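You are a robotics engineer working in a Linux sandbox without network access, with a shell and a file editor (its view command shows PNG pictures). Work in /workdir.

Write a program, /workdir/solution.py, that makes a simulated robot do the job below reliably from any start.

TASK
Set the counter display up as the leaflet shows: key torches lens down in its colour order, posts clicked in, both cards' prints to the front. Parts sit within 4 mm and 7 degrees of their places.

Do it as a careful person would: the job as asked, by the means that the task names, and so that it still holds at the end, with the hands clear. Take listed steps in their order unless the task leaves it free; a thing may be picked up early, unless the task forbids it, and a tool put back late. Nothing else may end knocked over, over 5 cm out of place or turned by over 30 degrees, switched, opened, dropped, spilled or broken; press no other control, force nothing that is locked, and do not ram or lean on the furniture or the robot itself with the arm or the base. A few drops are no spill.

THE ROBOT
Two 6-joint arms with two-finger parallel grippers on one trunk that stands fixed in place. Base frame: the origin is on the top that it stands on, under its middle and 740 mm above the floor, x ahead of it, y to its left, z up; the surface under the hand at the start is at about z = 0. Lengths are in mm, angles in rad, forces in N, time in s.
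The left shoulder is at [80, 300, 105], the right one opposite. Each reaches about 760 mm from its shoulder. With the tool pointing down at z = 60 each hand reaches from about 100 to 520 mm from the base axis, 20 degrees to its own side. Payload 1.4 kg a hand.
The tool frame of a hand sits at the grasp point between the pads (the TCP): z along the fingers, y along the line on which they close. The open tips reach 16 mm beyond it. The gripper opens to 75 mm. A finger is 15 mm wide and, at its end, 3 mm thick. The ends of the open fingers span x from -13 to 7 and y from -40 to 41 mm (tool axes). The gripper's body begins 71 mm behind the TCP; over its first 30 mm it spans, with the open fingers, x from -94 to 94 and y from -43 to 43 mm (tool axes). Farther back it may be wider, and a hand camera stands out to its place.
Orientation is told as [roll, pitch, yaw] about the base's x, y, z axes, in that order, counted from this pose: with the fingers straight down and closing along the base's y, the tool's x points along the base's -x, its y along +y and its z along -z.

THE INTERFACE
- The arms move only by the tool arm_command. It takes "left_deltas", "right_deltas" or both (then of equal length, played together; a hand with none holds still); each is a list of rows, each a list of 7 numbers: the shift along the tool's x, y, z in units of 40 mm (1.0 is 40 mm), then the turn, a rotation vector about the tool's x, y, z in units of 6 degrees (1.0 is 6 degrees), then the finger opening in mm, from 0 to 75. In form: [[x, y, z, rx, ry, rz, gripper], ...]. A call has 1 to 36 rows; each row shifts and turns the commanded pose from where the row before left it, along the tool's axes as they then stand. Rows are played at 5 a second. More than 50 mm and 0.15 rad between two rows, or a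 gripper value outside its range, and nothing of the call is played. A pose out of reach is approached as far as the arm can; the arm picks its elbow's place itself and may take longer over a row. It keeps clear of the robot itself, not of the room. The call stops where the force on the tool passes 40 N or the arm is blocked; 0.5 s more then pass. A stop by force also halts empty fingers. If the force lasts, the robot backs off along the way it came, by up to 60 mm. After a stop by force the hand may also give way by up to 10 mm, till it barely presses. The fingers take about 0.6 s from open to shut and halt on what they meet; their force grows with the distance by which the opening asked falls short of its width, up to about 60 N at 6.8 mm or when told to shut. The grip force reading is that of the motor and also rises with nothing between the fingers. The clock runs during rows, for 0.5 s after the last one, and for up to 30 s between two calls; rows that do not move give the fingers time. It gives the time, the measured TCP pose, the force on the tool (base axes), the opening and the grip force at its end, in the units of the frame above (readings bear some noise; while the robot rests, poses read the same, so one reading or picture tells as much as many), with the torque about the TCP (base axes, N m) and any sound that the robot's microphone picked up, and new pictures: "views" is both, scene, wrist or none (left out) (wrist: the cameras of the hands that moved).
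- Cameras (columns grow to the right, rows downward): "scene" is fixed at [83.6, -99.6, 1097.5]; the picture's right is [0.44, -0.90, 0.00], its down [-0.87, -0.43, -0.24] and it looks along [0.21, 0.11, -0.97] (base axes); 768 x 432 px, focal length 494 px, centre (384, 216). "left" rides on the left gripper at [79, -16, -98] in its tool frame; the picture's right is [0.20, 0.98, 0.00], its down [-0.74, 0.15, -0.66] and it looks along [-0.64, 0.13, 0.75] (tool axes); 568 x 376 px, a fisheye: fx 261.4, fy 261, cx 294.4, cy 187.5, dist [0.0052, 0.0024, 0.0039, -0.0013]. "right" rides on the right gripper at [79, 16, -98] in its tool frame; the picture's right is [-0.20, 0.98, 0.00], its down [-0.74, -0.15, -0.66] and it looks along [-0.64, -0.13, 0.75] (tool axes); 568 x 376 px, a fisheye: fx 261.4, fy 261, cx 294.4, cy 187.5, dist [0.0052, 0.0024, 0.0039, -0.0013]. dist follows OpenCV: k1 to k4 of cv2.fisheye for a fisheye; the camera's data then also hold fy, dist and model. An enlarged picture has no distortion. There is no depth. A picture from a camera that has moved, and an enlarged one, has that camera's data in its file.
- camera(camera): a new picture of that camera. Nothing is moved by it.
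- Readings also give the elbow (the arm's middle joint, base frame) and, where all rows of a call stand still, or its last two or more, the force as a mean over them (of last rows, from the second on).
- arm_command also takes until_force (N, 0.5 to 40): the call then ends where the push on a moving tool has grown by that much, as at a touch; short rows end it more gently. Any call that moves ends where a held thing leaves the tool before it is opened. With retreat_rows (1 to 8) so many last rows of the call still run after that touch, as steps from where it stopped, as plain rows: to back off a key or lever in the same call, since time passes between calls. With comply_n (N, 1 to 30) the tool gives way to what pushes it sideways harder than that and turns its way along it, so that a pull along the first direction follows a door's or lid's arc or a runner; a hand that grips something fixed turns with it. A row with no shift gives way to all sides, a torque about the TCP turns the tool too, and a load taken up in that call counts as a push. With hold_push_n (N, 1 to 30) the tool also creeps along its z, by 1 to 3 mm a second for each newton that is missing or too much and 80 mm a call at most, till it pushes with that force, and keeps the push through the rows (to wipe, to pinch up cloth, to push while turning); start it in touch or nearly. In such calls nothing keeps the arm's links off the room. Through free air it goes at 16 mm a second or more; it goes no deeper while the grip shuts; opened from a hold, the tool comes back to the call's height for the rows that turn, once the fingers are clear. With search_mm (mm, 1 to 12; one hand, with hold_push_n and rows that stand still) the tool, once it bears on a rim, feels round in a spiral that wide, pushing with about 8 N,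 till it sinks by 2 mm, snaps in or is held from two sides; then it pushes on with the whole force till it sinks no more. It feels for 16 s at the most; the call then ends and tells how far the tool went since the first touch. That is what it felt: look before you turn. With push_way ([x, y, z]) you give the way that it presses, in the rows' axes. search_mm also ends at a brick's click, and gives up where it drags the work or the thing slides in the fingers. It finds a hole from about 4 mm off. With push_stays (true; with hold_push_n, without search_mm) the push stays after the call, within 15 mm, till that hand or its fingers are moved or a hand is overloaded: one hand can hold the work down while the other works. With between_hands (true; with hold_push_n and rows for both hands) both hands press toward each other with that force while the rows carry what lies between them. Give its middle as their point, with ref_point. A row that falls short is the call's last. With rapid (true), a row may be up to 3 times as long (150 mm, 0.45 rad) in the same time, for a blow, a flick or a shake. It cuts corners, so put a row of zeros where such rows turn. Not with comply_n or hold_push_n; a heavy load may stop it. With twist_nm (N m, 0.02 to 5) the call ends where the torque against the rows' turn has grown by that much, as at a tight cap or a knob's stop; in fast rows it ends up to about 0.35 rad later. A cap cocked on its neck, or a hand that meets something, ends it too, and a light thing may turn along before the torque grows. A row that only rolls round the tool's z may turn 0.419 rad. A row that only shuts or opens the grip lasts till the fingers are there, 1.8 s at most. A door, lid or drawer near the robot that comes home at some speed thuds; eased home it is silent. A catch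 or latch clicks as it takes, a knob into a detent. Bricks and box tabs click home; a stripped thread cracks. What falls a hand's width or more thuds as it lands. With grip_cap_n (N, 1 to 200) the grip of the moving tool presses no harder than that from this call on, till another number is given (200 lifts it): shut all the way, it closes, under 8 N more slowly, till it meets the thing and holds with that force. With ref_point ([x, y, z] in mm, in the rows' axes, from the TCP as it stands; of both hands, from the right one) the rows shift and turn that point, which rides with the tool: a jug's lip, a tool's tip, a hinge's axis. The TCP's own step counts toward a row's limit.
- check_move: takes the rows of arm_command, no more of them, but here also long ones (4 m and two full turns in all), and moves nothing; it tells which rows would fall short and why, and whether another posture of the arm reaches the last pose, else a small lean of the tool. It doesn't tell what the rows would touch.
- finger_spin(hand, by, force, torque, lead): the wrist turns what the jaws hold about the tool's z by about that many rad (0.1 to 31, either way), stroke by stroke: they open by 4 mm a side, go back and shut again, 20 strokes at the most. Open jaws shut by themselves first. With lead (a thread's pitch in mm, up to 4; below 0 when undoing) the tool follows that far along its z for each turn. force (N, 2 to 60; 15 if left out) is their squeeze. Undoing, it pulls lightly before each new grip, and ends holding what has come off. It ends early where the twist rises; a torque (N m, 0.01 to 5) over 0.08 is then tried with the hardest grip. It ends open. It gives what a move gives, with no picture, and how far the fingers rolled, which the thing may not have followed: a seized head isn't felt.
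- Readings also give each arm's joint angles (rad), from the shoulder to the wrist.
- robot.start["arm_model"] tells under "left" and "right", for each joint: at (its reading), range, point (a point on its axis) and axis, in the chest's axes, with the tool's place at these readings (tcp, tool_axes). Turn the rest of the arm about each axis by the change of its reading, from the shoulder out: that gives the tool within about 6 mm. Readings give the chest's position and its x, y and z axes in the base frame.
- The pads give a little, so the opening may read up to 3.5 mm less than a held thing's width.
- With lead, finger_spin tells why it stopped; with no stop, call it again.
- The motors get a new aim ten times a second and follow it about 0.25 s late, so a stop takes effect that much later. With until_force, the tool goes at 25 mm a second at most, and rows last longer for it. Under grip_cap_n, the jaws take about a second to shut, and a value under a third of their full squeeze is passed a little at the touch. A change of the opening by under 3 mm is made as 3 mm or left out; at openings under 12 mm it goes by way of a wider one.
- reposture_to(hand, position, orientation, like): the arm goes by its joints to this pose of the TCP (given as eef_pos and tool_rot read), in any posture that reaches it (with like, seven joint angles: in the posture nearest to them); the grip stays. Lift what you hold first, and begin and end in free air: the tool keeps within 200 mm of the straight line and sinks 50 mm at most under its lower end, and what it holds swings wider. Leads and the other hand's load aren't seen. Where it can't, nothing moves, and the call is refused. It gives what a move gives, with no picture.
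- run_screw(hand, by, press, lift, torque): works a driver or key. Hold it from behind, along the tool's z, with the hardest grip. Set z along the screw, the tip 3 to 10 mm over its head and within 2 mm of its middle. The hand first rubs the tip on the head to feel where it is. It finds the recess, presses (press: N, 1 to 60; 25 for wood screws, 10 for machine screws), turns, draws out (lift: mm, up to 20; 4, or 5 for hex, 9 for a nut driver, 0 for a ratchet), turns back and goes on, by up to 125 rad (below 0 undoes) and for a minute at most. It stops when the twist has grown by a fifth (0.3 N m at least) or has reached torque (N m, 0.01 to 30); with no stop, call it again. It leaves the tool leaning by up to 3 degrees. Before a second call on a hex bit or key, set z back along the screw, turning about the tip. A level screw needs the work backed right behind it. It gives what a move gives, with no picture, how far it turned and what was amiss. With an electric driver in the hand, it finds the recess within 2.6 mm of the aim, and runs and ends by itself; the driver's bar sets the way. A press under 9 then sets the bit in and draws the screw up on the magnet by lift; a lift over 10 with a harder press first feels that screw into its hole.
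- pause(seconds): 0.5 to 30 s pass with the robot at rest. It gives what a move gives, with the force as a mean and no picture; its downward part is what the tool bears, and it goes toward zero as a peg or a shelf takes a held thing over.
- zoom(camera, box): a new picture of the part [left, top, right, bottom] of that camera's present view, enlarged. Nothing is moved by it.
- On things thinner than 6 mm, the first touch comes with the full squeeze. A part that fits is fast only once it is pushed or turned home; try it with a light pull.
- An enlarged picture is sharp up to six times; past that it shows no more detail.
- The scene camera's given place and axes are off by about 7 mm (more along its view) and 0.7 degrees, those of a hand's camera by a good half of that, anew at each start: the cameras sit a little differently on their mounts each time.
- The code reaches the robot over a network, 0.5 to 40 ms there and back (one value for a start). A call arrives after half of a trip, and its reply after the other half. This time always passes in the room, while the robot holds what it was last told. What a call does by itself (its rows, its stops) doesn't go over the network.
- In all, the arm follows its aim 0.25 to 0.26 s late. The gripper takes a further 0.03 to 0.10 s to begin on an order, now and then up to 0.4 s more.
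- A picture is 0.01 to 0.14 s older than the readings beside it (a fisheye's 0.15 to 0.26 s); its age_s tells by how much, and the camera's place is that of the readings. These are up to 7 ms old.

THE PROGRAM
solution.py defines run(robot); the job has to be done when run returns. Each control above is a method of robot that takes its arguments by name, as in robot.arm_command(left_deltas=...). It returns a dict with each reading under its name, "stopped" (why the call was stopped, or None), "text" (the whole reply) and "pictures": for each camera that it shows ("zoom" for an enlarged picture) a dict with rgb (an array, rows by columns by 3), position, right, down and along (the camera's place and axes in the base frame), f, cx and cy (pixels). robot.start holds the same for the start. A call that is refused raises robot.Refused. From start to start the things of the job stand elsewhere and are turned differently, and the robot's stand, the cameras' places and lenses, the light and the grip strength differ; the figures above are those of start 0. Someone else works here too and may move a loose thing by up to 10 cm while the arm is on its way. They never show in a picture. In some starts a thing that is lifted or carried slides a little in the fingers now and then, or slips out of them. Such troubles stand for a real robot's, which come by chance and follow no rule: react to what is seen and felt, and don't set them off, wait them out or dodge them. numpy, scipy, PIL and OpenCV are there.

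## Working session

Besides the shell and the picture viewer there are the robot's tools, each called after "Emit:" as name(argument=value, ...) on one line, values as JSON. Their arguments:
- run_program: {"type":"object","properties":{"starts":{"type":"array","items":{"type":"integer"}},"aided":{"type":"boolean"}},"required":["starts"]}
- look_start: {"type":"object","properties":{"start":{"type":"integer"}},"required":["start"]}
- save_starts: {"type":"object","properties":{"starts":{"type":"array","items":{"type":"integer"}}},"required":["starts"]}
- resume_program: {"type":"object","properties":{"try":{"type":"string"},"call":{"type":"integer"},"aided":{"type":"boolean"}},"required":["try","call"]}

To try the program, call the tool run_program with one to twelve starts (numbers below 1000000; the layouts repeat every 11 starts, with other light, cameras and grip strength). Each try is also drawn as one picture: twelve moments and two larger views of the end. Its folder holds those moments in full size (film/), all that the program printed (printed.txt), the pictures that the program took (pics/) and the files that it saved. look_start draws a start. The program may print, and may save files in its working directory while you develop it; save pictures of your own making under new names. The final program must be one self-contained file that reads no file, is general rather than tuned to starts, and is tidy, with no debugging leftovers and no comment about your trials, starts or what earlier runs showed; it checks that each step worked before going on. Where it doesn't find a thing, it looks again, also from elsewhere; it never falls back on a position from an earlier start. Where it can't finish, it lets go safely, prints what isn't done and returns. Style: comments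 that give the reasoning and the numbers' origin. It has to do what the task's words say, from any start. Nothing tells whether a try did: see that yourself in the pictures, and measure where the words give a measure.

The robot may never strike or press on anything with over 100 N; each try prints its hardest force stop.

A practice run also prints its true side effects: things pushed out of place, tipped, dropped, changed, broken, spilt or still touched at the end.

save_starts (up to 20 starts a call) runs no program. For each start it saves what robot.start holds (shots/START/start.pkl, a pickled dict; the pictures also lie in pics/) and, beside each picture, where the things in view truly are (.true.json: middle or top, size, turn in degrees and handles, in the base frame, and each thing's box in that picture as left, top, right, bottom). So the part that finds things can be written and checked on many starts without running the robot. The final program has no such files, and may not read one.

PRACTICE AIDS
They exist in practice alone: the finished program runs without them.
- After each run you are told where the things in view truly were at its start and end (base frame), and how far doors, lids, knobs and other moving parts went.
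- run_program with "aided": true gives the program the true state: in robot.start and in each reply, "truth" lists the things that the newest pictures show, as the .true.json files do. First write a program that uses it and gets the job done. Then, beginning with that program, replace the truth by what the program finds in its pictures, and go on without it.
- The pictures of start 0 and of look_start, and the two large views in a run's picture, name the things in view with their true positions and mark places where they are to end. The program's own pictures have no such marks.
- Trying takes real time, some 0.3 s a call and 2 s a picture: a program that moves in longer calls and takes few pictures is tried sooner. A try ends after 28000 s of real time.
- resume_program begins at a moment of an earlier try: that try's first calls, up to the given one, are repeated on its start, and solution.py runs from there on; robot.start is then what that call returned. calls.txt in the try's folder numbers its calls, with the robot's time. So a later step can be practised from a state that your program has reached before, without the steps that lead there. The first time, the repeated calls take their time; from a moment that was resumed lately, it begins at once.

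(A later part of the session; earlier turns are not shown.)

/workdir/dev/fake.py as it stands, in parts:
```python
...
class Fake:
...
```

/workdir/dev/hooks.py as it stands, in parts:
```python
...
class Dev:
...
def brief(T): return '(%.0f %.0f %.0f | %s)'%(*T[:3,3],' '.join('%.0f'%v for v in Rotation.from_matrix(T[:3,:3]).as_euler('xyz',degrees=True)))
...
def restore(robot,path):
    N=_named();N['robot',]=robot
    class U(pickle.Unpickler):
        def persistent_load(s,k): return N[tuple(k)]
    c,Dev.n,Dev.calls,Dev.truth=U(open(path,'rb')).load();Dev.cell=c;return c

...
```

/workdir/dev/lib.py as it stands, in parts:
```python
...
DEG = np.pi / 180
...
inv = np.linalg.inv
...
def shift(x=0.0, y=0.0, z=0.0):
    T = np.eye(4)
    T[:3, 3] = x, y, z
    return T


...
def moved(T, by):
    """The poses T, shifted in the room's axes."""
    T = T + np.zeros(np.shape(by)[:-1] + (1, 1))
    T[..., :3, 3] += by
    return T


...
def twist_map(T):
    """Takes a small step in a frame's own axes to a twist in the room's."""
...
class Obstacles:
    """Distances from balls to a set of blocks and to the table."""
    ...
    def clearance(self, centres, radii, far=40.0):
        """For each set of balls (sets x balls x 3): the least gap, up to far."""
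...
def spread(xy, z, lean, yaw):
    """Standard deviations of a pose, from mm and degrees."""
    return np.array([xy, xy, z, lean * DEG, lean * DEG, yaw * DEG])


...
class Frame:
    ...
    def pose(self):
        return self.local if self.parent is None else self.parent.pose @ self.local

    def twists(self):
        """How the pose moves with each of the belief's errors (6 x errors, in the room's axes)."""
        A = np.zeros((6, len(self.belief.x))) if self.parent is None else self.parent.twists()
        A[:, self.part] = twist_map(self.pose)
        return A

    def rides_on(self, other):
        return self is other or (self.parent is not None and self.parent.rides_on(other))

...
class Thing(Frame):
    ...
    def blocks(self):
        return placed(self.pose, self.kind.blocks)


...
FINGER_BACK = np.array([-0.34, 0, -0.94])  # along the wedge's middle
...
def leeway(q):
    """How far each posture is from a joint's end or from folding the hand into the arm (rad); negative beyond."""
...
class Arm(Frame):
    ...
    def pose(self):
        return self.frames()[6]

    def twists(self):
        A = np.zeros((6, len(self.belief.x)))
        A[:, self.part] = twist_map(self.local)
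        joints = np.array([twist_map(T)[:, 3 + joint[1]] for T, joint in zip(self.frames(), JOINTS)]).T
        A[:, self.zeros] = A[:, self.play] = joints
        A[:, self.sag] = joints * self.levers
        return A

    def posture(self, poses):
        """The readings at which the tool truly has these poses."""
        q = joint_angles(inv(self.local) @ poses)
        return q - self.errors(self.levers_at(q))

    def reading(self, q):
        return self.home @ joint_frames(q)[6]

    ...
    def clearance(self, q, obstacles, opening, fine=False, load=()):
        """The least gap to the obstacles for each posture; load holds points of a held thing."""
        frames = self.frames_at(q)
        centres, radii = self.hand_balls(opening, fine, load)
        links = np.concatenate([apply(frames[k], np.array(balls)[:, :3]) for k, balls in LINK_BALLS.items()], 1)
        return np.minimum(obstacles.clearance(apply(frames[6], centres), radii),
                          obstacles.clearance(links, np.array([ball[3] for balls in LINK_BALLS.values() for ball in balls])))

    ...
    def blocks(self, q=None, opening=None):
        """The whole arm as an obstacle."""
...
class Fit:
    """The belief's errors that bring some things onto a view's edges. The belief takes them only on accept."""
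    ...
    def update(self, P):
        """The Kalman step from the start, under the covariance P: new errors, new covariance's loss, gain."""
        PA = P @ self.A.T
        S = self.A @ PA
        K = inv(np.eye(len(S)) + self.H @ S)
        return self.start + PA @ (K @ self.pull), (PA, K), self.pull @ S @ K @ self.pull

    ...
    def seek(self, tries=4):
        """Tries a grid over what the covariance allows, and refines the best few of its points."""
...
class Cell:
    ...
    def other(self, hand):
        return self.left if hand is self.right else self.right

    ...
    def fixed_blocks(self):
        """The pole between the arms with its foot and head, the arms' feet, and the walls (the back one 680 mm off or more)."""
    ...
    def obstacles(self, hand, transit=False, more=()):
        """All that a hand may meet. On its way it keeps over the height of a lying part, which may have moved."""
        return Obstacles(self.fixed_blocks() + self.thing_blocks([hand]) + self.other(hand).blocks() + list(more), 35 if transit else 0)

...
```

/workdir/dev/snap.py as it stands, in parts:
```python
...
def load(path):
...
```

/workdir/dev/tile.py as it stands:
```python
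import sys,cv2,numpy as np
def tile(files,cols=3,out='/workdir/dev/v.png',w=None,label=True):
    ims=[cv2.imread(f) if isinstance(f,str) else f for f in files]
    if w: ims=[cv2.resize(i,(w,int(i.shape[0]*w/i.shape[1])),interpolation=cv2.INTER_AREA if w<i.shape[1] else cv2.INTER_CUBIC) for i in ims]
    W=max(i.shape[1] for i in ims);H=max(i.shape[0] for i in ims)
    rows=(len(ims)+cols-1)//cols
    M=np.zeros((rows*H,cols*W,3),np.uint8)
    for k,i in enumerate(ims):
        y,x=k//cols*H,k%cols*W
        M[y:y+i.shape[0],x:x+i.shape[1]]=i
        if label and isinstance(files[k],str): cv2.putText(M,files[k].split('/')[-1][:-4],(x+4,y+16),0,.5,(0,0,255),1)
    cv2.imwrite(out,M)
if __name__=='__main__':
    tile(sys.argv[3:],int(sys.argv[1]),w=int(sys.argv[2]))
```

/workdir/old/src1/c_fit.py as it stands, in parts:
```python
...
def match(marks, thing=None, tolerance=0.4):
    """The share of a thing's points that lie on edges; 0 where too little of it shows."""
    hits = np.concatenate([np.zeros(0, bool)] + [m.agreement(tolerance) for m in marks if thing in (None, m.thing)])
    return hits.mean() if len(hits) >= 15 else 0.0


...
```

View /workdir/dev/v.png

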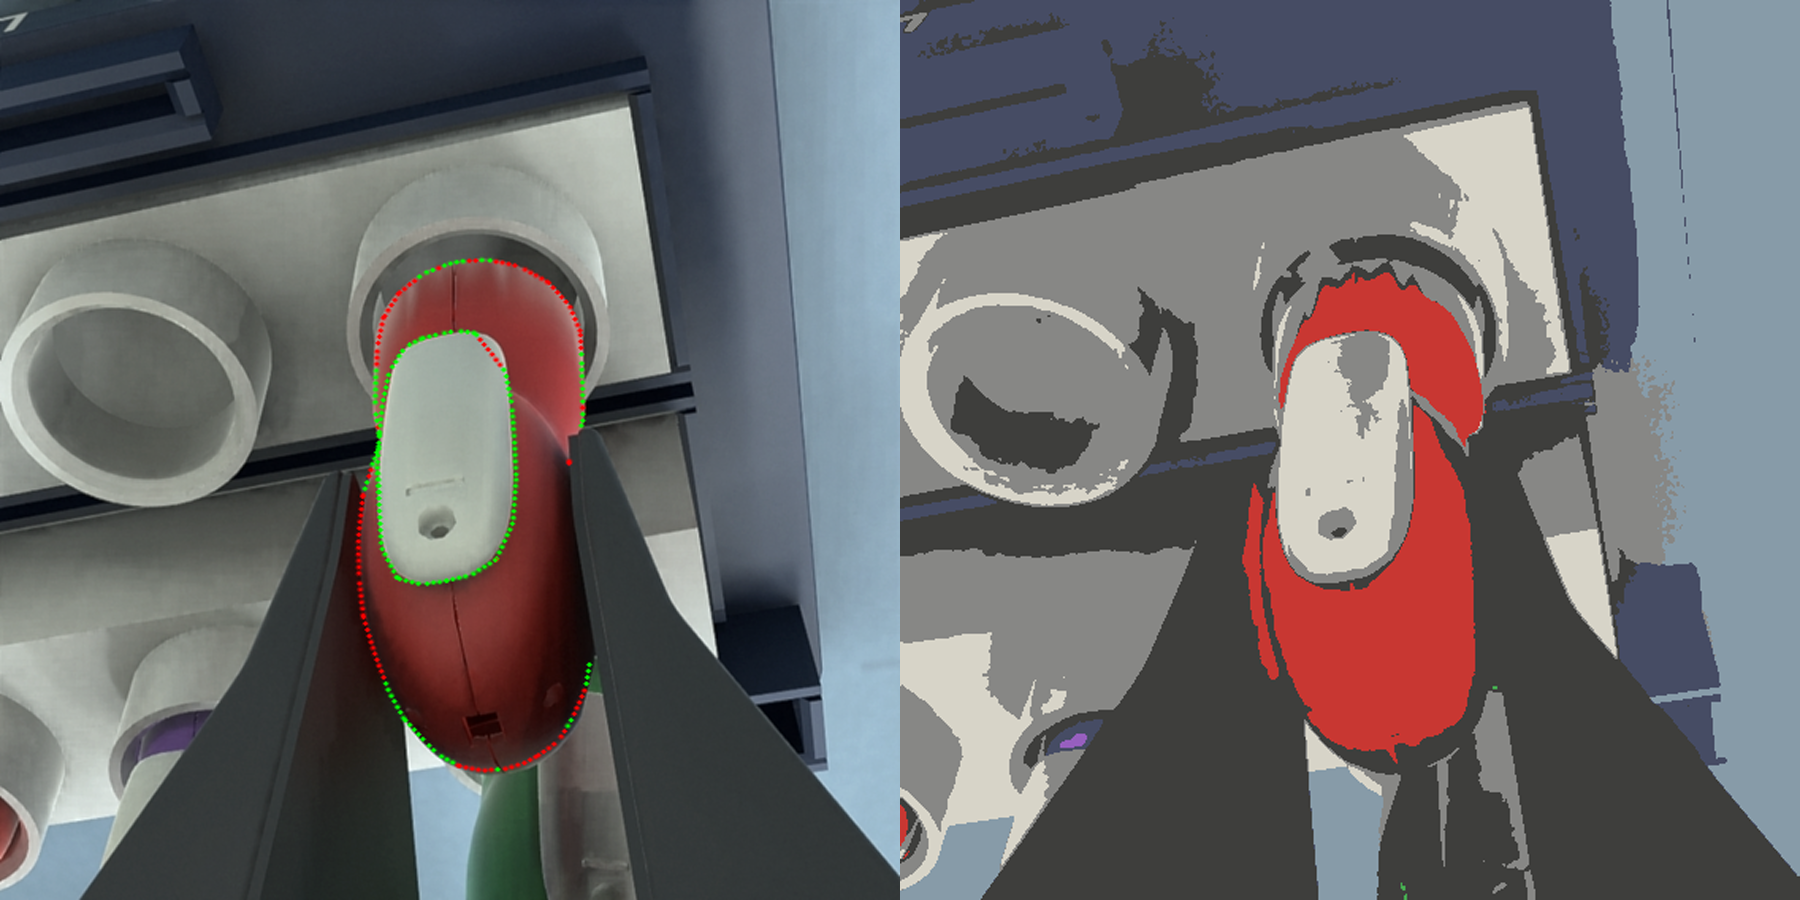

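```bash
cd /workdir; sed -n '128,170p;920,968p' runs/023_start2/log.txt | cut -c1-170
```

```text
[68 c104 161s] PLAN low step right set in cost 0.0 at (96 -495 27 | 0 -0 134) 
[68 c104 161s] > set_in right
[69 c106 170s]   fit right base match 0.77 surprise 2 n 229 moved 0.9/0.9
[69 c106 170s]   fit right base match 0.80 surprise 1 n 229 moved 2.8/1.0
[70 c107 171s]   fit right low step match 0.87 surprise 0 n 333 moved 0.1/0.0
[70 c108 172s]     glide right (283 -321 54 | -180 11 -95) miss [1.4 0.5 1. ] 0.2 F [2.2, -0.5, 0.4] open 33.1
[70 c108 172s] > second_eye right
[70 c109 176s] > lower right
[70 c110 177s]     glide right (283 -321 50 | -180 11 -95) miss [ 0.4 -0.1  0.1] 0.1 F [0.6, 0.8, 0.5] open 33.1
[71 c111 178s]   fit left base match 0.89 surprise 2 n 233 moved 1.6/0.7
[71 c111 178s]   fit left low step match 0.67 surprise 10 n 286 moved 1.9/0.5
[71 c111 178s]   fit left low step match 0.88 surprise 1 n 295 moved 2.5/1.6
[72 c112 180s]   fit right base match 0.61 surprise 2 n 249 moved 1.0/0.4
[72 c112 180s]   fit right base match 0.79 surprise 1 n 244 moved 3.8/0.4
[72 c112 180s]   fit right low step match 0.72 surprise 1 n 339 moved 0.5/0.2
[72 c112 180s]   fit right low step match 0.91 surprise 1 n 337 moved 2.5/1.5
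[72 c113 182s]     glide right (286 -322 47 | -179 11 -96) miss [-0.5  1.1 -0.3] 0.4 F [2.8, -1.1, 0.7] open 33.1
[72 c114 183s]     glide right (286 -322 47 | -179 11 -96) miss [-0.4 -0.6 -0.2] 0.2 F [0.2, 0.3, -0.1] open 33.1
[72 c115 184s]     glide right (286 -322 47 | -179 11 -96) miss [ 0.4 -0.2 -0. ] 0.1 F [2.0, -0.3, 0.7] open 33.1
[73 c116 185s]   fit left base match 0.59 surprise 12 n 237 moved 2.5/0.2
[73 c116 185s]   fit left base match 0.87 surprise 1 n 235 moved 3.6/0.4
[73 c116 185s]   fit left low step match 0.90 surprise 8 n 291 moved 2.0/0.6
[74 c117 186s]   fit right base match 0.69 surprise 19 n 231 moved 2.3/0.1
[74 c117 187s]   fit right base match 0.81 surprise 1 n 235 moved 4.6/0.3
[74 c117 187s]   fit right low step match 0.89 surprise 0 n 329 moved 0.1/0.1
[74 c118 188s]     glide right (286 -323 45 | -179 11 -96) miss [ 0.1  0.2 -0.2] 0.4 F [-3.3, 0.5, -1.8] open 33.1
[74 c119 189s]     glide right (286 -323 36 | -179 11 -96) miss [ 1.  -0.3  4.1] 0.5 F [-1.3, 1.2, 4.9] open 33.1
[74 c120 190s]     glide right (286 -323 33 | -179 11 -96) miss [4.7 1.2 5.2] 1.3 F [2.2, -0.5, 5.6] open 33.1
[74 c120 190s] < lower True
[74 c120 190s] > let_go right
[74 c121 191s]     glide right (291 -321 39 | -178 12 -96) miss [0.1 0.4 0.3] 0.0 F [-1.4, -0.9, -1.6] open 33.1
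[74 c123 193s]     glide right (288 -331 88 | -178 12 -96) miss [-0.7  1.5 -0.7] 0.1 F [-1.4, -0.2, -1.9] open 42.1
[75 c124 194s]   fit left base match 0.45 surprise 12 n 273 moved 2.0/0.1
[75 c124 194s]   fit left base match 0.85 surprise 1 n 268 moved 4.3/0.2
[75 c124 194s]   fit left low step match 0.42 surprise 5 n 314 moved 2.5/1.1
[75 c124 195s]   fit left low step match 0.48 surprise 6 n 298 moved 4.4/1.9
[75 c124 195s]   fit left low step match 0.85 surprise 5 n 298 moved 5.9/1.3
[76 c125 196s]   fit right base match 0.63 surprise 6 n 292 moved 2.7/0.5
[76 c125 197s]   fit right base match 0.80 surprise 1 n 291 moved 3.3/0.3
[76 c125 197s]   fit right low step match 0.82 surprise 6 n 404 moved 3.5/0.7
[76 c125 197s]   fit right low step match 0.91 surprise 3 n 389 moved 3.7/1.1
[76 c125 197s] STATE 125
[76 c125 197s] PLAN low step right take cost 0.8 at (316 -320 12 | -0 -2 -6) (-24 3 28 | 180 12 90)
[242 c625 1121s] PLAN post right set in cost 1.1 at (532 -384 36 | -0 0 -92) 
[242 c625 1121s] > set_in right
[242 c625 1121s] > park left
[243 c628 1137s]   fit right post match 0.92 surprise 0 n 317 moved 0.4/0.1
[243 c629 1139s]     glide right (216 -238 132 | 180 44 -96) miss [-0.2  0.7  0.2] 0.2 F [0.7, 0.2, -0.1] open 17.5
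[243 c629 1139s] > second_eye right
[243 c630 1144s] > lower right
[243 c631 1144s]     glide right (216 -238 128 | 180 44 -96) miss [ 0.1 -0.  -0.5] 0.2 F [0.4, 0.7, 0.2] open 17.5
[244 c632 1145s]   fit left base match 0.82 surprise 1 n 229 moved 1.0/0.4
[244 c632 1146s]   fit left base match 0.85 surprise 1 n 233 moved 1.2/0.5
[244 c632 1146s]   fit left post match 0.81 surprise 9 n 263 moved 3.2/0.6
[244 c632 1146s]   fit left post match 0.82 surprise 3 n 367 moved 3.2/0.9
[245 c633 1148s]   fit right base match 0.95 surprise 9 n 138 moved 2.3/0.4
[245 c633 1148s]   fit right post match 0.82 surprise 0 n 329 moved 0.1/0.1
[245 c633 1149s]   fit right post match 0.85 surprise 0 n 330 moved 0.3/0.3
[245 c634 1150s]     glide right (217 -239 124 | -180 45 -96) miss [-0.7  0.3  0.7] 0.4 F [0.0, 0.0, 1.9] open 17.5
[245 c635 1151s]     glide right (217 -239 124 | -180 45 -96) miss [-0.3 -1.  -0.6] 0.2 F [0.8, 0.7, 0.4] open 17.5
[245 c636 1152s]     glide right (217 -239 124 | -180 45 -96) miss [-0.9  0.1 -0.5] 0.3 F [-0.6, -1.4, -1.3] open 17.5
[245 c637 1153s]     glide right (217 -239 124 | -180 45 -96) miss [ 0.   0.5 -0. ] 0.2 F [-0.1, -1.0, -0.1] open 17.5
[246 c638 1154s]   fit left base match 0.84 surprise 0 n 284 moved 0.1/0.1
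[246 c638 1154s]   fit left base match 0.84 surprise 0 n 280 moved 0.2/0.2
[246 c638 1154s]   fit left post match 0.84 surprise 4 n 393 moved 1.4/0.5
[246 c638 1155s]   fit left post match 0.77 surprise 0 n 401 moved 1.6/1.1
[247 c639 1157s]   fit right base match 0.96 surprise 6 n 146 moved 1.4/0.3
[247 c639 1157s]   fit right post match 0.85 surprise 0 n 323 moved 0.0/0.1
[247 c639 1157s]   fit right post match 0.84 surprise 0 n 324 moved 0.5/0.4
[247 c640 1158s]     glide right (217 -239 123 | 180 45 -96) miss [0.2 0.2 1. ] 0.2 F [0.2, -0.4, -0.5] open 17.5
[247 c641 1160s]     glide right (217 -239 115 | 180 45 -96) miss [-0.2  0.4 -0.2] 0.2 F [1.1, 0.7, 0.6] open 17.5
[247 c642 1163s]     glide right (217 -239 99 | 180 45 -96) miss [-0.1  1.2  4.6] 0.4 F [0.3, -1.4, 5.4] open 17.5
[247 c642 1163s] < lower True
[247 c642 1163s] > press_home right
[247 c644 1169s]     press 16 F [0.6, -0.5, 14.6] moved [-1.2 -1.8 -2.4] open 17.2
[247 c645 1172s]     press 24 F [-0.7, 0.4, 22.5] moved [-1.5 -2.1 -3.4] open 17.2
[247 c646 1175s]   >> arm_command None ['heard: snap']
[247 c646 1175s]     press 32 F [0.4, 1.9, 25.6] moved [-3.4 -2.2 -6.1] open 17.2
[247 c647 1182s]     press 2 F [-1.4, 1.2, 0.3] moved [-0.6 -0.1 -1. ] open 17.2
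[247 c647 1182s] > let_go right
[247 c648 1183s]     glide right (216 -238 102 | 180 45 -96) miss [-0.2  0.6 -0. ] 0.3 F [-1.4, -0.3, -1.8] open 17.2
[247 c650 1185s]     glide right (217 -237 131 | 180 45 -95) miss [-0.8  0.3  0.6] 0.2 F [-0.8, 0.3, -0.9] open 26.2
[248 c651 1186s]   fit left base match 0.87 surprise 0 n 279 moved 0.3/0.1
[248 c651 1186s]   fit left post match 0.82 surprise 0 n 260 moved 0.2/0.1
[248 c651 1187s]   fit left post match 0.82 surprise 0 n 261 moved 0.6/0.4
[249 c652 1188s]   fit right base match 0.87 surprise 0 n 100 moved 0.9/0.2
[249 c652 1188s]   fit right post match 0.54 surprise 2 n 250 moved 0.2/0.1
[249 c652 1188s]   fit right post match 0.70 surprise 1 n 252 moved 1.8/0.3
[249 c652 1188s]   fit right post match 0.89 surprise 0 n 246 moved 3.8/0.7
[249 c652 1188s] STATE 652
[249 c652 1188s] DONE post miss 3.2 0.7 vs truth [ -0. -10.  -4.] yaw 0.5 tilt 0
[249 c652 1188s] PLAN post right take cost 4.4 at (524 -583 6 | -0 -0 -93) (-7 0 138 | 180 75 180)
```

```bash
cd /workdir/tmp; cat > ../dev/st.py <<'E'
"""load a pickled state of a run against a fake robot"""
import sys;sys.path.insert(0,'/workdir/dev')
from snap import *
def state(run,name):
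    r=Fake('/workdir/runs/%s/start.pkl'%run,L);c=restore(r,'/workdir/runs/%s/state/%s.pkl'%(run,name))
    for k,h in c.hands.items(): r.T[k]=h.reading(h.q);r.g[k]=h.opening
    Dev.quiet=True;return c
def blame(c,h,q,obst=None,opening=None):
    named=[('fixed%d'%k,[b]) for k,b in enumerate(c.fixed_blocks())]+[(t.name,t.blocks()) for t in c.things if t.known and not t.rides_on(h)]+[('arm',c.other(h).blocks())]
    g=[(float(h.clearance(q[None],Obstacles(b,-np.inf),opening or h.opening,load=h.load())[0]),n) for n,b in named]
    return [(round(a,1),n) for a,n in sorted(g)[:4]]
E
mv st.py st_old.py 2>/dev/null; cat > d3.py <<'E'
import sys;sys.path.insert(0,'/workdir/dev')
from st import *
c=state('023_start2','end');h=c.right
print(h.q,leeway(h.q),brief(h.pose),h.opening,blame(c,h,h.q),c.side_wall)
print(c.left.q)
print(h.clearance(h.q[None],c.obstacles(h,True),h.opening))
T=h.pose
for way in (Z,-T[:3,2],T[:3,:3]@FINGER_BACK):
  for d in (15,35,60,100):
    q=h.posture(moved(T,way*d));print(way,d,q,leeway(q),blame(c,h,q) if leeway(q)>-.5 else '')
print(blame(c,h,h.rest))
E
OMP_NUM_THREADS=1 python3 d3.py; cat ../dev/fake.py
```

```text
[-0.09 -0.45  2.22  1.4   0.8   1.59] 0.1312789565207979 (216 -237 132 | 180 45 -96) 26.2 [(3.1, 'post'), (27.3, 'green torch'), (40.0, 'arm'), (40.0, 'base')] -781.0046390535526
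[ 0.48 -0.65  1.8   1.24 -0.    0.01]
[3.05]
[0. 0. 1.] 15 [-0.1  -0.44  2.16  1.46  0.8   1.59] 0.07382864084694929 [(3.0, 'post'), (38.0, 'green torch'), (40.0, 'arm'), (40.0, 'base')]
[0. 0. 1.] 35 [-0.1  -0.43  2.07  1.54  0.8   1.59] -0.001193854159686314 [(3.0, 'post'), (40.0, 'arm'), (40.0, 'base'), (40.0, 'cap')]
[0. 0. 1.] 60 [-0.1  -0.41  1.96  1.63  0.8   1.59] -0.09335395378003519 [(14.8, 'post'), (40.0, 'arm'), (40.0, 'base'), (40.0, 'cap')]
[0. 0. 1.] 100 [-0.1  -0.36  1.76  1.78  0.8   1.59] -0.24048415543398516 [(40.0, 'arm'), (40.0, 'base'), (40.0, 'cap'), (40.0, 'cap')]
[-0.06 -0.71  0.7 ] 15 [-0.16 -0.42  2.16  1.5   0.79  1.69] 0.032916950638808506 [(3.1, 'post'), (28.4, 'green torch'), (40.0, 'arm'), (40.0, 'base')]
[-0.06 -0.71  0.7 ] 35 [-0.25 -0.39  2.09  1.63  0.78  1.81] -0.09235428114267541 [(12.8, 'post'), (37.2, 'green torch'), (40.0, 'arm'), (40.0, 'base')]
[-0.06 -0.71  0.7 ] 60 [-0.36 -0.33  1.99  1.77  0.75  1.96] -0.23763436476805255 [(30.9, 'post'), (40.0, 'arm'), (40.0, 'base'), (40.0, 'cap')]
[-0.06 -0.71  0.7 ] 100 [-0.52 -0.24  1.83  1.98  0.7   2.16] -0.4433622190534061 [(40.0, 'arm'), (40.0, 'base'), (40.0, 'cap'), (40.0, 'cap')]
[-0.04 -0.43  0.9 ] 15 [-0.14 -0.43  2.16  1.49  0.79  1.65] 0.04412504166674269 [(3.1, 'post'), (33.0, 'green torch'), (40.0, 'arm'), (40.0, 'base')]
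[-0.04 -0.43  0.9 ] 35 [-0.19 -0.4   2.07  1.6   0.79  1.73] -0.06942621101272461 [(4.1, 'post'), (40.0, 'arm'), (40.0, 'base'), (40.0, 'cap')]
[-0.04 -0.43  0.9 ] 60 [-0.26 -0.36  1.96  1.74  0.78  1.82] -0.20721605281811706 [(21.7, 'post'), (40.0, 'arm'), (40.0, 'base'), (40.0, 'cap')]
[-0.04 -0.43  0.9 ] 100 [-0.36 -0.29  1.77  1.95  0.75  1.96] -0.4193792010042634 [(40.0, 'arm'), (40.0, 'base'), (40.0, 'cap'), (40.0, 'cap')]
[(37.9, 'fixed8'), (40.0, 'arm'), (40.0, 'base'), (40.0, 'cap')]
"""a kinematic stand-in for the robot, to catch plain bugs offline (pictures are blank)"""
import pickle,numpy as np
from scipy.spatial.transform import Rotation
class Fake:
    class Refused(Exception): pass
    def __init__(s,k,L):
        s.L=L;s.start=pickle.load(open(k if isinstance(k,str) else f'/workdir/shots/{k}/start.pkl','rb'));s.T={h:L.pose_in(s.start,h) for h in('left','right')};s.g={h:75 for h in s.T}
        s.cam={h:np.linalg.inv(s.T[h])@L.camera_in(s.start['pictures'][h]) for h in s.T};s.rows=0
    def reply(s):
        r=dict(stopped=None,text='time: 0')
        for h,T in s.T.items():
            r[h+'_eef_pos']=T[:3,3].tolist();r[h+'_tool_rot']=Rotation.from_matrix((T@s.L.POINTING_DOWN)[:3,:3]).as_euler('xyz').tolist();r[h+'_gripper_width']=s.g[h];r[h+'_contact_force']=[0,0,0]
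        return r
    def arm_command(s,**k):
        for h in s.T:
            for r in k.get(h+'_deltas',[]):
                d=np.array(r[:6])*[40,40,40,*[6*s.L.DEG]*3];assert np.linalg.norm(d[:3])<=50 and np.linalg.norm(d[3:])<=.15,d
                s.T[h]=s.T[h]@s.L.from_vector(d);s.g[h]=r[6];s.rows+=1
        return s.reply()
    def pause(s,**k): return s.reply()
    def zoom(s,camera,box):
        C=s.T[camera]@s.cam[camera] if camera!='scene' else s.L.camera_in(s.start['pictures']['scene'])
        return dict(stopped=None,text='',pictures={'zoom':dict(rgb=np.zeros((568,568,3),np.uint8),f=400,cx=284,cy=284,position=C[:3,3],right=C[:3,0],down=C[:3,1],along=C[:3,2])})
```

```bash
cd /workdir/tmp; cat > d4.py <<'E'
import sys;sys.path.insert(0,'/workdir/dev')
from snap import *
Dev.quiet=True;run=sys.argv[1];out=[]
ns=sorted({int(m[1]) for l in open('/workdir/runs/%s/log.txt'%run) if (m:=re.match(r'\[(\d+) .*fit (left|right) base',l))})
for n in ns[::int(sys.argv[2])]:
    c,v=load('/workdir/runs/%s/snap/%03d.pkl'%(run,n))
    t=[t for t in c.things if t.name=='base'][0];h=v.camera.parent
    if not t.known or t.parent is not None: continue
    g=[t]+[s for s in c.things if s.parent is t and 'step' in s.name]
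    P=c.belief.P.copy();P[h.part,h.part]+=np.diag(spread(3,3,.4,.4)**2);P[h.play,h.play]+=np.diag((np.array([0,0,0,.6,.6,.6])*DEG)**2)
    f=Fit(v,g,P).seek()
    if f.match<.75: continue
    tip=shift(*h.pose[:3,3])
    A=inv(twist_map(tip))@(v.camera.twists()-t.twists());S=np.sqrt(np.diag(A@c.belief.P@A.T));d=A@(f.x-f.start)
    chi=f.update(P)[2]-f.update(c.belief.P)[2]+f.surprise
    print(n,h.side[0],'%.2f'%f.match,'chi %3.0f'%chi,'d',d[:3].round(1),(d[3:]/DEG).round(1),'sig',S[:3].round(1),(S[3:]/DEG).round(1),'q',h.q.round(1),h.held.name if h.held else '')
E
(OMP_NUM_THREADS=1 python3 d4.py 023_start2 2 > o2.txt &  OMP_NUM_THREADS=1 python3 d4.py 023_start4 4 > o4.txt; wait); cat o2.txt | cut -c1-175; echo; cat o4.txt | cut -c1-175
```

```text
33 r 0.85 chi   6 d [-3.8 -4.4  2.1] [ 0.9 -1.1 -0. ] sig [6.6 6.  4.6] [1.2 0.8 0.5] q [-1.1 -0.   1.5  1.4  0.7 -1.8] 
48 l 0.84 chi  10 d [-2.2  3.2  2. ] [0.1 1.1 0.4] sig [1.4 1.8 1.3] [0.3 0.4 0.6] q [-1.  -0.4  1.8  1.3 -0.1  1. ] 
63 r 0.90 chi  45 d [3.1 1.  3.9] [-0.5 -0.2  0.2] sig [1.4 1.  0.6] [0.3 0.2 0.5] q [ 0.1 -0.   2.   1.2 -0.  -0.2] 
65 r 0.92 chi  12 d [1.3 0.4 1.8] [-0.3  0.1  0.1] sig [6.9 6.7 0.5] [0.3 0.2 4. ] q [ 0.   0.2  1.8  1.2  0.  -0.1] 
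71 l 0.88 chi   2 d [-0.9 -1.2  0.5] [0.3 0.5 0.5] sig [2.1 1.7 1.4] [0.3 0.4 0.5] q [-1.   0.3  1.6  0.6 -0.7  0.7] 
73 l 0.87 chi  22 d [ 4.1 -0.6  0. ] [-0.  -0.  -0.3] sig [1.2 1.1 0.7] [0.1 0.1 0.4] q [-1.   0.3  1.6  0.6 -0.7  0.7] 
75 l 0.77 chi  36 d [-1.8 -1.8  0.3] [ 0.  -0.  -0.2] sig [0.9 1.  0.6] [0.1 0.1 0.3] q [-1.   0.3  1.6  0.6 -0.7  0.7] 
77 r 0.90 chi  20 d [ 0.6 -0.8  1.6] [ 0.  -0.2  0.9] sig [1.  1.  0.4] [0.3 0.2 0.5] q [-0.1 -0.1  2.1  1.2 -0.2 -1.6] 
80 r 0.95 chi  12 d [ 2.6 -1.  -0.3] [-0.2 -0.3 -0.1] sig [0.8 0.8 0.3] [0.2 0.2 0.4] q [-0.1 -0.1  2.1  1.2 -0.2 -1.6] low step
83 r 0.95 chi  24 d [-0.6 -0.5  1. ] [-0.2  0.1 -0. ] sig [0.4 0.3 0.2] [0.2 0.1 0.2] q [-0.1 -0.1  2.2  1.  -0.2 -1.6] low step
88 r 0.94 chi  24 d [ 1.2 -0.5  1.5] [-0.2  0.2 -0.4] sig [0.8 0.9 0.4] [0.2 0.2 0.4] q [ 0.1 -0.1  2.   1.  -0.1 -0.2] tall step
91 r 0.93 chi  15 d [-0.7  1.4  0.9] [0.2 0.1 0. ] sig [0.6 0.6 0.3] [0.2 0.2 0.3] q [ 0.1 -0.   2.1  0.8 -0.  -0.2] tall step
93 r 0.93 chi  20 d [-0.6  1.1  0.7] [-0.   0.1  0.2] sig [0.4 0.4 0.2] [0.2 0.1 0.2] q [ 0.1 -0.   2.2  0.8 -0.  -0.2] tall step
95 r 0.91 chi  11 d [0.1 1.5 0.5] [-0.2  0.1  0.1] sig [0.7 0.8 0.3] [0.2 0.2 0.4] q [ 0.1 -0.1  2.   1.  -0.  -0.2] 
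105 l 0.93 chi   2 d [ 1.   0.1 -0.5] [0.3 0.1 0.1] sig [0.9 0.7 0.9] [0.3 0.4 0.3] q [-0.7  0.5  1.6  0.6 -1.2  0.9] 
107 l 0.91 chi  13 d [ 1.5 -0.8  0. ] [ 0.  -0.   0.1] sig [1.1 0.7 0.5] [0.1 0.2 0.4] q [-0.7  0.5  1.6  0.6 -1.2  0.9] 
109 l 0.95 chi   6 d [0.5 1.  0. ] [0.1 0.1 0.4] sig [1.  0.7 0.5] [0.1 0.2 0.3] q [-0.7  0.5  1.6  0.6 -1.2  0.9] 
118 r 0.89 chi   7 d [ 1.3  1.7 -0.4] [-0.2 -0.1  0.2] sig [0.9 0.9 0.4] [0.2 0.3 0.4] q [ 0.  -0.1  1.9  1.4  0.4  1.5] purple torch
121 r 0.92 chi  33 d [-1.3 -0.5  0.7] [-0.3  0.6 -0.3] sig [0.3 0.5 0.3] [0.2 0.1 0.3] q [ 0.  -0.1  2.   1.3  0.4  1.5] purple torch
123 r 0.95 chi  28 d [-1.  -0.2  0.9] [-0.2  0.6 -0.3] sig [0.3 0.6 0.2] [0.2 0.1 0.4] q [ 0.  -0.1  2.   1.3  0.4  1.5] purple torch
125 r 0.90 chi  14 d [-0.5 -0.4  0.7] [-0.2  0.5 -0.1] sig [0.3 0.5 0.3] [0.2 0.1 0.3] q [ 0.  -0.1  2.   1.3  0.4  1.5] purple torch
127 r 0.92 chi  18 d [-0.8  0.3  0.5] [-0.2  0.3  0.1] sig [0.3 0.4 0.2] [0.2 0.1 0.3] q [ 0.  -0.1  2.   1.3  0.4  1.5] purple torch
129 r 0.90 chi  16 d [-0.8 -0.3  0.8] [-0.2  0.3 -0.1] sig [0.3 0.5 0.2] [0.2 0.1 0.3] q [-0.  -0.1  2.   1.3  0.4  1.5] purple torch
131 r 0.93 chi  18 d [-1.  -0.1  0.3] [0.  0.3 0.1] sig [0.3 0.4 0.2] [0.1 0.1 0.2] q [-0.  -0.1  2.   1.3  0.4  1.5] purple torch
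133 r 0.91 chi   3 d [1.  0.1 0.2] [-0.1  0.1 -0.2] sig [0.8 0.8 0.3] [0.2 0.2 0.4] q [-0.1 -0.1  1.9  1.4  0.4  1.6] 
143 l 0.94 chi   6 d [ 1.2 -0.5  0.6] [ 0.2 -0.1 -0. ] sig [1.1 0.9 0.9] [0.2 0.3 0.4] q [-1.   0.2  1.6  0.5 -0.2 -1.7] 
145 l 0.94 chi  18 d [-0.6 -0.4  0.5] [0.2 0.1 0.8] sig [0.9 0.7 0.4] [0.1 0.1 0.3] q [-1.   0.2  1.6  0.5 -0.2 -1.7] 
147 l 0.96 chi   7 d [ 0.8 -0.7  0.2] [ 0.1  0.2 -0.1] sig [0.5 0.3 0.3] [0.1 0.1 0.1] q [-1.   0.2  1.6  0.5 -0.2 -1.7] 
160 r 0.86 chi   9 d [0.9 0.1 0.6] [-0.5 -0.1 -0.3] sig [0.8 0.9 0.4] [0.2 0.2 0.4] q [0.1 0.2 1.5 1.4 0.2 1.4] yellow torch
163 r 0.95 chi  56 d [-2.4 -0.6  0.1] [ 0.   0.3 -0.7] sig [0.3 0.6 0.3] [0.2 0.1 0.3] q [0.1 0.2 1.6 1.3 0.2 1.5] yellow torch
165 r 0.96 chi  24 d [-1.3 -1.7  0.4] [ 0.   0.1 -0.5] sig [0.3 0.6 0.3] [0.2 0.1 0.4] q [0.1 0.3 1.6 1.3 0.2 1.5] yellow torch
167 r 0.94 chi   1 d [0.1 0.1 0.3] [ 0.  -0.2 -0.1] sig [0.8 0.9 0.4] [0.2 0.2 0.4] q [0.  0.2 1.5 1.4 0.2 1.5] 
177 l 0.92 chi   9 d [ 2.7 -0.5  0.1] [-0.1  0.3  0.2] sig [1.1 0.8 0.7] [0.2 0.3 0.4] q [-0.9  0.7  0.9  1.1 -0.7  0.3] 
179 l 0.93 chi  11 d [ 1.4  0.1 -0.1] [-0.   0.5 -0.1] sig [0.4 0.4 0.4] [0.1 0.1 0.1] q [-0.9  0.7  0.9  1.1 -0.7  0.3] 
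181 l 0.94 chi  13 d [1.6 0.4 0.1] [-0.   0.5 -0.2] sig [0.4 0.4 0.4] [0.1 0.1 0.1] q [-0.9  0.7  0.9  1.1 -0.7  0.3] 
190 r 0.85 chi   7 d [ 1.  -0.7  1. ] [-0.2 -0.3 -0.1] sig [0.8 0.8 0.3] [0.2 0.2 0.4] q [-0.1 -0.1  1.9  1.3  0.3  1.6] yellow torch
193 r 0.93 chi   4 d [-0.6  0.4  0.4] [-0.1  0.3  0. ] sig [0.7 0.6 0.3] [0.2 0.2 0.3] q [-0.1 -0.1  2.1  1.2  0.3  1.6] yellow torch
195 r 0.93 chi   3 d [ 0.1 -0.2  0.1] [-0.2  0.3  0.1] sig [0.4 0.4 0.3] [0.1 0.1 0.2] q [-0.1 -0.1  2.1  1.2  0.3  1.6] yellow torch
197 r 0.89 chi   3 d [0.6 0.8 0.6] [-0.1  0.1  0.1] sig [0.8 0.7 0.3] [0.2 0.2 0.4] q [-0.2 -0.1  2.   1.4  0.3  1.6] 
207 l 0.93 chi   7 d [-0.1  1.7 -0.5] [0.2 0.4 0.5] sig [1.  0.9 0.9] [0.3 0.3 0.4] q [-1.1  0.4  1.6  0.3  0.1 -1.6] 
209 l 0.93 chi  23 d [-0.1 -1.1  1.5] [ 0.  -0.3 -0.1] sig [0.5 0.4 0.4] [0.1 0.1 0.1] q [-1.1  0.4  1.6  0.3  0.1 -1.6] 
211 l 0.96 chi   3 d [0.7 0.4 0.9] [ 0.1 -0.1 -0.2] sig [0.7 0.5 0.4] [0.1 0.1 0.2] q [-1.1  0.4  1.6  0.3  0.1 -1.6] 
220 r 0.85 chi   6 d [ 0.9 -0.5  0.2] [-0.3  0.1 -0.4] sig [0.8 0.9 0.4] [0.2 0.2 0.4] q [-0.2  0.2  1.6  1.4  0.4  1.7] purple torch
223 r 0.93 chi  30 d [-1.2  1.5  0.3] [-0.2  0.1 -0.6] sig [0.2 0.7 0.3] [0.2 0.1 0.3] q [-0.2  0.2  1.7  1.3  0.4  1.7] purple torch
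225 r 0.93 chi   7 d [0.1 0.5 0.3] [-0.3 -0.3 -0.1] sig [0.4 0.5 0.3] [0.1 0.1 0.2] q [-0.2  0.3  1.7  1.3  0.4  1.7] purple torch
227 r 0.93 chi   6 d [ 0.4  1.  -0.2] [-0.2 -0.2 -0.1] sig [0.8 0.8 0.4] [0.2 0.2 0.4] q [-0.2  0.3  1.6  1.4  0.4  1.7] 
238 r 0.84 chi  17 d [ 3.1  0.7 -0.3] [ 0.2 -0.3  0.3] sig [0.7 0.7 0.3] [0.2 0.2 0.4] q [-0.3  0.1  1.8  1.4  0.3  1.5] 
245 r 0.90 chi  18 d [-0.5  0.9  1.5] [0.1 0.3 0.2] sig [0.4 0.8 0.4] [0.2 0.2 0.3] q [-0.1 -0.5  2.2  1.4  0.8  1.6] post
247 r 0.92 chi  17 d [-0.4 -1.3  1. ] [0.  0.4 0.1] sig [0.3 0.5 0.3] [0.1 0.2 0.3] q [-0.1 -0.4  2.3  1.4  0.8  1.6] post
249 r 0.92 chi   8 d [-0.2 -0.7  0.6] [-0.1  0.2  0.4] sig [0.8 0.7 0.4] [0.2 0.3 0.3] q [-0.1 -0.4  2.2  1.4  0.8  1.6] 

19 r 0.92 chi   1 d [ 3.3 -2.  -2.3] [-0.9 -0.4  1. ] sig [14.9 12.  11. ] [3.2 4.3 1.9] q [ 0.3 -0.2  2.1  1.3  1.1 -0.9] 
56 r 0.88 chi  12 d [0.5 1.  0.4] [-0.1 -0.2 -0. ] sig [0.3 0.4 0.3] [0.2 0.2 0.3] q [ 0.5 -0.   2.1  0.9  0.2  1. ] low step
60 r 0.84 chi   3 d [0.4 0.4 0.4] [-0.1  0.   0.1] sig [0.8 0.8 0.3] [0.2 0.2 0.4] q [ 0.5 -0.1  2.   1.1  0.2  1.1] 
68 l 0.93 chi   2 d [ 0.1 -0.7 -0.2] [ 0.  -0.1  0. ] sig [1.  0.9 0.5] [0.2 0.2 0.4] q [-1.1  0.8  0.8  1.4  0.2  1.2] 
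80 l 0.89 chi   4 d [0.4 0.4 1.1] [ 0.2  0.  -0. ] sig [0.6 0.5 0.4] [0.1 0.1 0.2] q [-0.7 -0.1  1.7  1.3 -0.5 -1.1] 
91 r 0.89 chi   3 d [ 0.9 -0.1  0.7] [ 0.  -0.3 -0.3] sig [0.7 0.8 1. ] [0.4 0.3 0.3] q [ 1.6 -0.4  2.5  1.  -0.9  1.6] purple torch
96 r 0.96 chi   5 d [-0.2 -0.2  0.9] [-0.1 -0.1 -0.1] sig [0.4 0.5 0.5] [0.3 0.2 0.2] q [ 1.6 -0.3  2.6  0.9 -0.9  1.6] purple torch
100 r 0.97 chi  26 d [0.1 1.  2.7] [-0.   0.1  0. ] sig [0.3 0.5 0.4] [0.3 0.2 0.2] q [ 1.6 -0.4  2.6  0.8 -0.9  1.6] purple torch
104 r 0.96 chi   9 d [0.4 0.1 1.4] [-0.1  0.5 -0.1] sig [0.3 0.5 0.5] [0.3 0.2 0.2] q [ 1.6 -0.3  2.6  0.8 -1.   1.6] purple torch
109 l 0.93 chi   7 d [-0.6 -1.5  0.9] [ 0.4 -0.1  0.2] sig [0.5 0.4 0.4] [0.1 0.2 0.2] q [-0.4 -0.2  2.3  0.8 -1.  -0.5] 
113 l 0.94 chi   5 d [-0.  -1.5  0.6] [ 0.3 -0.   0. ] sig [0.5 0.4 0.3] [0.1 0.2 0.1] q [-0.4 -0.2  2.3  0.8 -1.  -0.5] 
117 l 0.93 chi  12 d [-1.  -1.4  1.1] [ 0.5 -0.1  0.2] sig [0.5 0.4 0.4] [0.1 0.2 0.1] q [-0.4 -0.2  2.3  0.8 -1.  -0.5] 
122 r 0.96 chi  19 d [-0.3 -0.4  1.8] [ 0.3 -0.5 -0. ] sig [0.2 0.5 0.4] [0.4 0.2 0.2] q [ 1.6 -0.3  2.7  0.7 -1.   1.6] purple torch
126 r 0.95 chi   2 d [ 0.4 -0.5  0.3] [-0.1 -0.1 -0.1] sig [0.4 0.6 0.6] [0.4 0.2 0.2] q [ 1.6 -0.3  2.7  0.7 -1.1  1.6] purple torch
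130 r 0.97 chi   4 d [-0.6  0.3  0.5] [-0.2 -0.2  0.1] sig [0.4 0.6 0.7] [0.4 0.2 0.2] q [ 1.6 -0.2  2.7  0.5 -1.3  1.5] purple torch
135 l 0.95 chi   4 d [-0.5 -2.3 -0.4] [-0.1  0.  -0.2] sig [0.9 0.6 0.5] [0.2 0.3 0.3] q [-0.4 -0.1  2.2  0.9 -1.  -0.9] 
139 l 0.93 chi   1 d [ 0.3 -1.6 -0.4] [-0.  0. -0.] sig [0.6 0.4 0.3] [0.1 0.2 0.2] q [-0.4 -0.1  2.2  0.9 -1.  -0.9] 
143 l 0.96 chi   2 d [ 0.2 -1.6 -0.4] [-0.1  0.  -0. ] sig [0.5 0.4 0.3] [0.1 0.1 0.1] q [-0.4 -0.1  2.2  0.9 -1.  -0.9] 
147 r 0.88 chi   8 d [0.5 1.  0.6] [-0.1  0.2  0.3] sig [0.4 0.6 0.7] [0.4 0.2 0.2] q [ 1.6 -0.3  2.6  0.9 -1.1  1.6] purple torch
152 r 0.96 chi  18 d [ 0.8 -0.8  1.1] [ 0.1  0.6 -0. ] sig [0.3 0.5 0.5] [0.3 0.2 0.2] q [ 1.6 -0.3  2.7  0.6 -1.1  1.6] purple torch
156 r 0.95 chi  13 d [ 0.3 -0.1  1.8] [0.2 0.4 0. ] sig [0.3 0.5 0.6] [0.4 0.2 0.1] q [ 1.6 -0.2  2.8  0.4 -1.2  1.6] purple torch
168 l 0.95 chi   9 d [0.4 0.1 1.8] [ 0.3 -0.2  0.2] sig [0.9 0.8 0.6] [0.2 0.3 0.4] q [-1.1 -0.2  1.9  0.9  0.1 -0.3] 
172 l 0.95 chi   4 d [-0.8 -0.1  0.7] [0.1 0.  0.1] sig [0.5 0.4 0.3] [0.1 0.1 0.1] q [-1.1 -0.2  1.9  0.9  0.1 -0.3] 
184 r 0.91 chi  12 d [ 1. -0. -0.] [-0.2  0.2 -0.1] sig [0.3 0.5 0.4] [0.2 0.2 0.3] q [0.4 0.  1.9 1.  0.6 1.1] yellow torch
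188 r 0.95 chi   7 d [ 0.1  1.3 -0.2] [-0.1  0.2  0.3] sig [0.8 0.8 0.5] [0.2 0.3 0.4] q [ 0.3 -0.   1.9  1.1  0.6  1.2] 
200 r 0.81 chi   4 d [1.  0.5 0.1] [0.2 0.1 0.2] sig [0.6 0.6 0.3] [0.2 0.2 0.3] q [ 0.9 -0.2  2.   1.3  0.   0.7] red torch
205 r 0.93 chi   6 d [ 0.3 -0.5  0.4] [ 0.3  0.1 -0. ] sig [0.5 0.5 0.3] [0.1 0.1 0.3] q [ 0.9 -0.2  2.2  1.2  0.   0.7] red torch
210 l 0.95 chi  11 d [ 1.  -0.7 -0.2] [ 0.   0.3 -0.1] sig [0.3 0.4 0.3] [0.1 0.1 0.1] q [-0.7  0.5  1.7  1.1 -1.1 -0.1] 
215 r 0.93 chi  10 d [ 0.3 -0.9  0.6] [ 0.2 -0.1 -0.2] sig [0.6 0.6 0.3] [0.2 0.2 0.3] q [ 0.9 -0.2  2.2  1.2  0.   0.7] red torch
220 l 0.93 chi   9 d [ 1.6 -0.3 -0.5] [0.1 0.3 0. ] sig [0.7 0.5 0.6] [0.2 0.3 0.2] q [-0.7  0.3  1.7  1.  -0.9  0.3] 
224 r 0.80 chi   2 d [ 0.6  0.3 -0.2] [0.3 0.  0.1] sig [0.6 0.6 0.3] [0.2 0.2 0.3] q [ 0.9 -0.2  2.   1.3  0.   0.6] red torch
230 l 0.92 chi   7 d [ 1.1 -0.5 -0.2] [0.1 0.3 0.1] sig [0.9 0.7 0.5] [0.2 0.3 0.4] q [-0.8 -0.   1.8  1.  -0.5 -0.4] 
235 r 0.93 chi  23 d [ 0.7 -0.7  0.5] [ 0.2 -0.2 -0.1] sig [0.2 0.5 0.2] [0.1 0.1 0.3] q [ 0.9 -0.2  2.2  1.2  0.   0.6] red torch
239 r 0.88 chi   9 d [-0.4 -0.4  1.3] [ 0.1 -0.1 -0. ] sig [0.7 0.7 0.3] [0.2 0.2 0.4] q [ 0.9 -0.3  2.1  1.3  0.   0.6] 
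251 l 0.93 chi   3 d [-0.  -0.6  0.4] [ 0.1 -0.  -0. ] sig [0.5 0.4 0.3] [0.1 0.1 0.1] q [-0.7  0.3  1.4  1.3 -0.6 -0.4] 
262 r 0.78 chi   5 d [-0.7  0.2  0.7] [0.2 0.1 0.1] sig [0.8 0.8 0.4] [0.2 0.3 0.4] q [ 0.3 -0.2  2.   1.1  0.6  1.3] green torch
267 r 0.86 chi   9 d [0.  0.4 0.1] [0.5 0.1 0.2] sig [0.3 0.3 0.2] [0.1 0.1 0.2] q [ 0.3 -0.2  2.2  1.   0.6  1.3] green torch
279 l 0.94 chi   1 d [-0.2  0.2 -0.1] [ 0.  -0.1  0.1] sig [0.8 0.9 0.7] [0.3 0.2 0.4] q [-1.1  0.2  1.6  0.8  0.3 -1.6] 
283 l 0.92 chi   1 d [-0.3  0.1 -0. ] [-0. -0.  0.] sig [0.4 0.3 0.4] [0.1 0.1 0.1] q [-1.1  0.2  1.6  0.8  0.3 -1.6] 
297 l 0.91 chi  34 d [-0.1  0.5  2.8] [ 0.1 -0.  -0.2] sig [0.8 0.6 0.4] [0.1 0.2 0.3] q [-1.2  0.4  1.3  1.  -0.3 -0.6] 
303 l 0.95 chi  17 d [-0.9 -0.8 -1. ] [ 0.4  0.1 -0. ] sig [0.9 0.7 0.5] [0.2 0.2 0.4] q [-1.3  0.3  1.4  1.  -0.1 -0.2] 
321 l 0.80 chi   9 d [-1.4  0.9  0.4] [-0.  -0.3  0.4] sig [0.9 0.6 0.5] [0.2 0.3 0.4] q [-0.8 -0.4  2.1  1.  -0.6 -0.5] 
325 l 0.85 chi  31 d [-1.1  3.5  1.4] [-0.1 -0.2  0.1] sig [0.4 0.3 0.3] [0.1 0.1 0.1] q [-0.8 -0.4  2.1  1.  -0.6 -0.5] 
333 l 0.94 chi   0 d [-0.2 -0.3  0.3] [ 0.1 -0.1  0. ] sig [0.4 0.4 0.3] [0.1 0.2 0.2] q [-0.5 -0.4  2.3  0.7 -0.4 -0.7] 
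344 l 0.84 chi   1 d [ 0.3 -0.1 -0.9] [-0.1 -0.2 -0.1] sig [0.8 0.8 0.8] [0.2 0.4 0.3] q [-0.4  0.   1.9  0.5 -0.9 -1.6] 
348 l 0.83 chi   5 d [ 0.1 -0.8  0.2] [-0.1 -0.2  0. ] sig [0.4 0.5 0.4] [0.1 0.2 0.1] q [-0.4  0.   1.9  0.5 -0.9 -1.6] 
352 l 0.86 chi   4 d [0.3 1.2 1.1] [ 0.1 -0.3  0.3] sig [0.4 0.5 0.4] [0.1 0.2 0.1] q [-0.4  0.   1.9  0.5 -0.9 -1.6] 
369 l 0.83 chi   1 d [-0.3 -0.4  0.4] [-0.1  0.1 -0.1] sig [1.  0.7 0.5] [0.2 0.3 0.4] q [-1.3  0.1  1.3  1.1 -0.1 -0.2] 
```

```bash
cd /workdir; python3 dev/tile.py 3 560 runs/023_start2/look/{246,247,248,249,074,076}.jpg; sed -n 640,653p runs/023_start2/calls.txt | cut -c1-150; cat runs/023_start2/pics/$(ls runs/023_start2/pics | grep json | tail -1)
```

```text
640 880.1 s arm_command
641 881.0 s arm_command
642 882.4 s arm_command
643 883.3 s arm_command
644 885.2 s arm_command
645 886.7 s arm_command
646 888.2 s arm_command
647 890.9 s arm_command
648 891.6 s arm_command
649 892.8 s arm_command
650 893.9 s arm_command
651 893.9 s zoom
652 894.6 s zoom
653 928.1 s arm_command
{"position": [193.3, -350.6, 143.1], "right": [-0.9619, 0.22, 0.1621], "down": [0.1735, 0.0332, 0.9843], "along": [0.2112, 0.975, -0.0701], "f": 488.9, "cx": 320.6, "cy": 437.5, "age_s": 0.227}
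```

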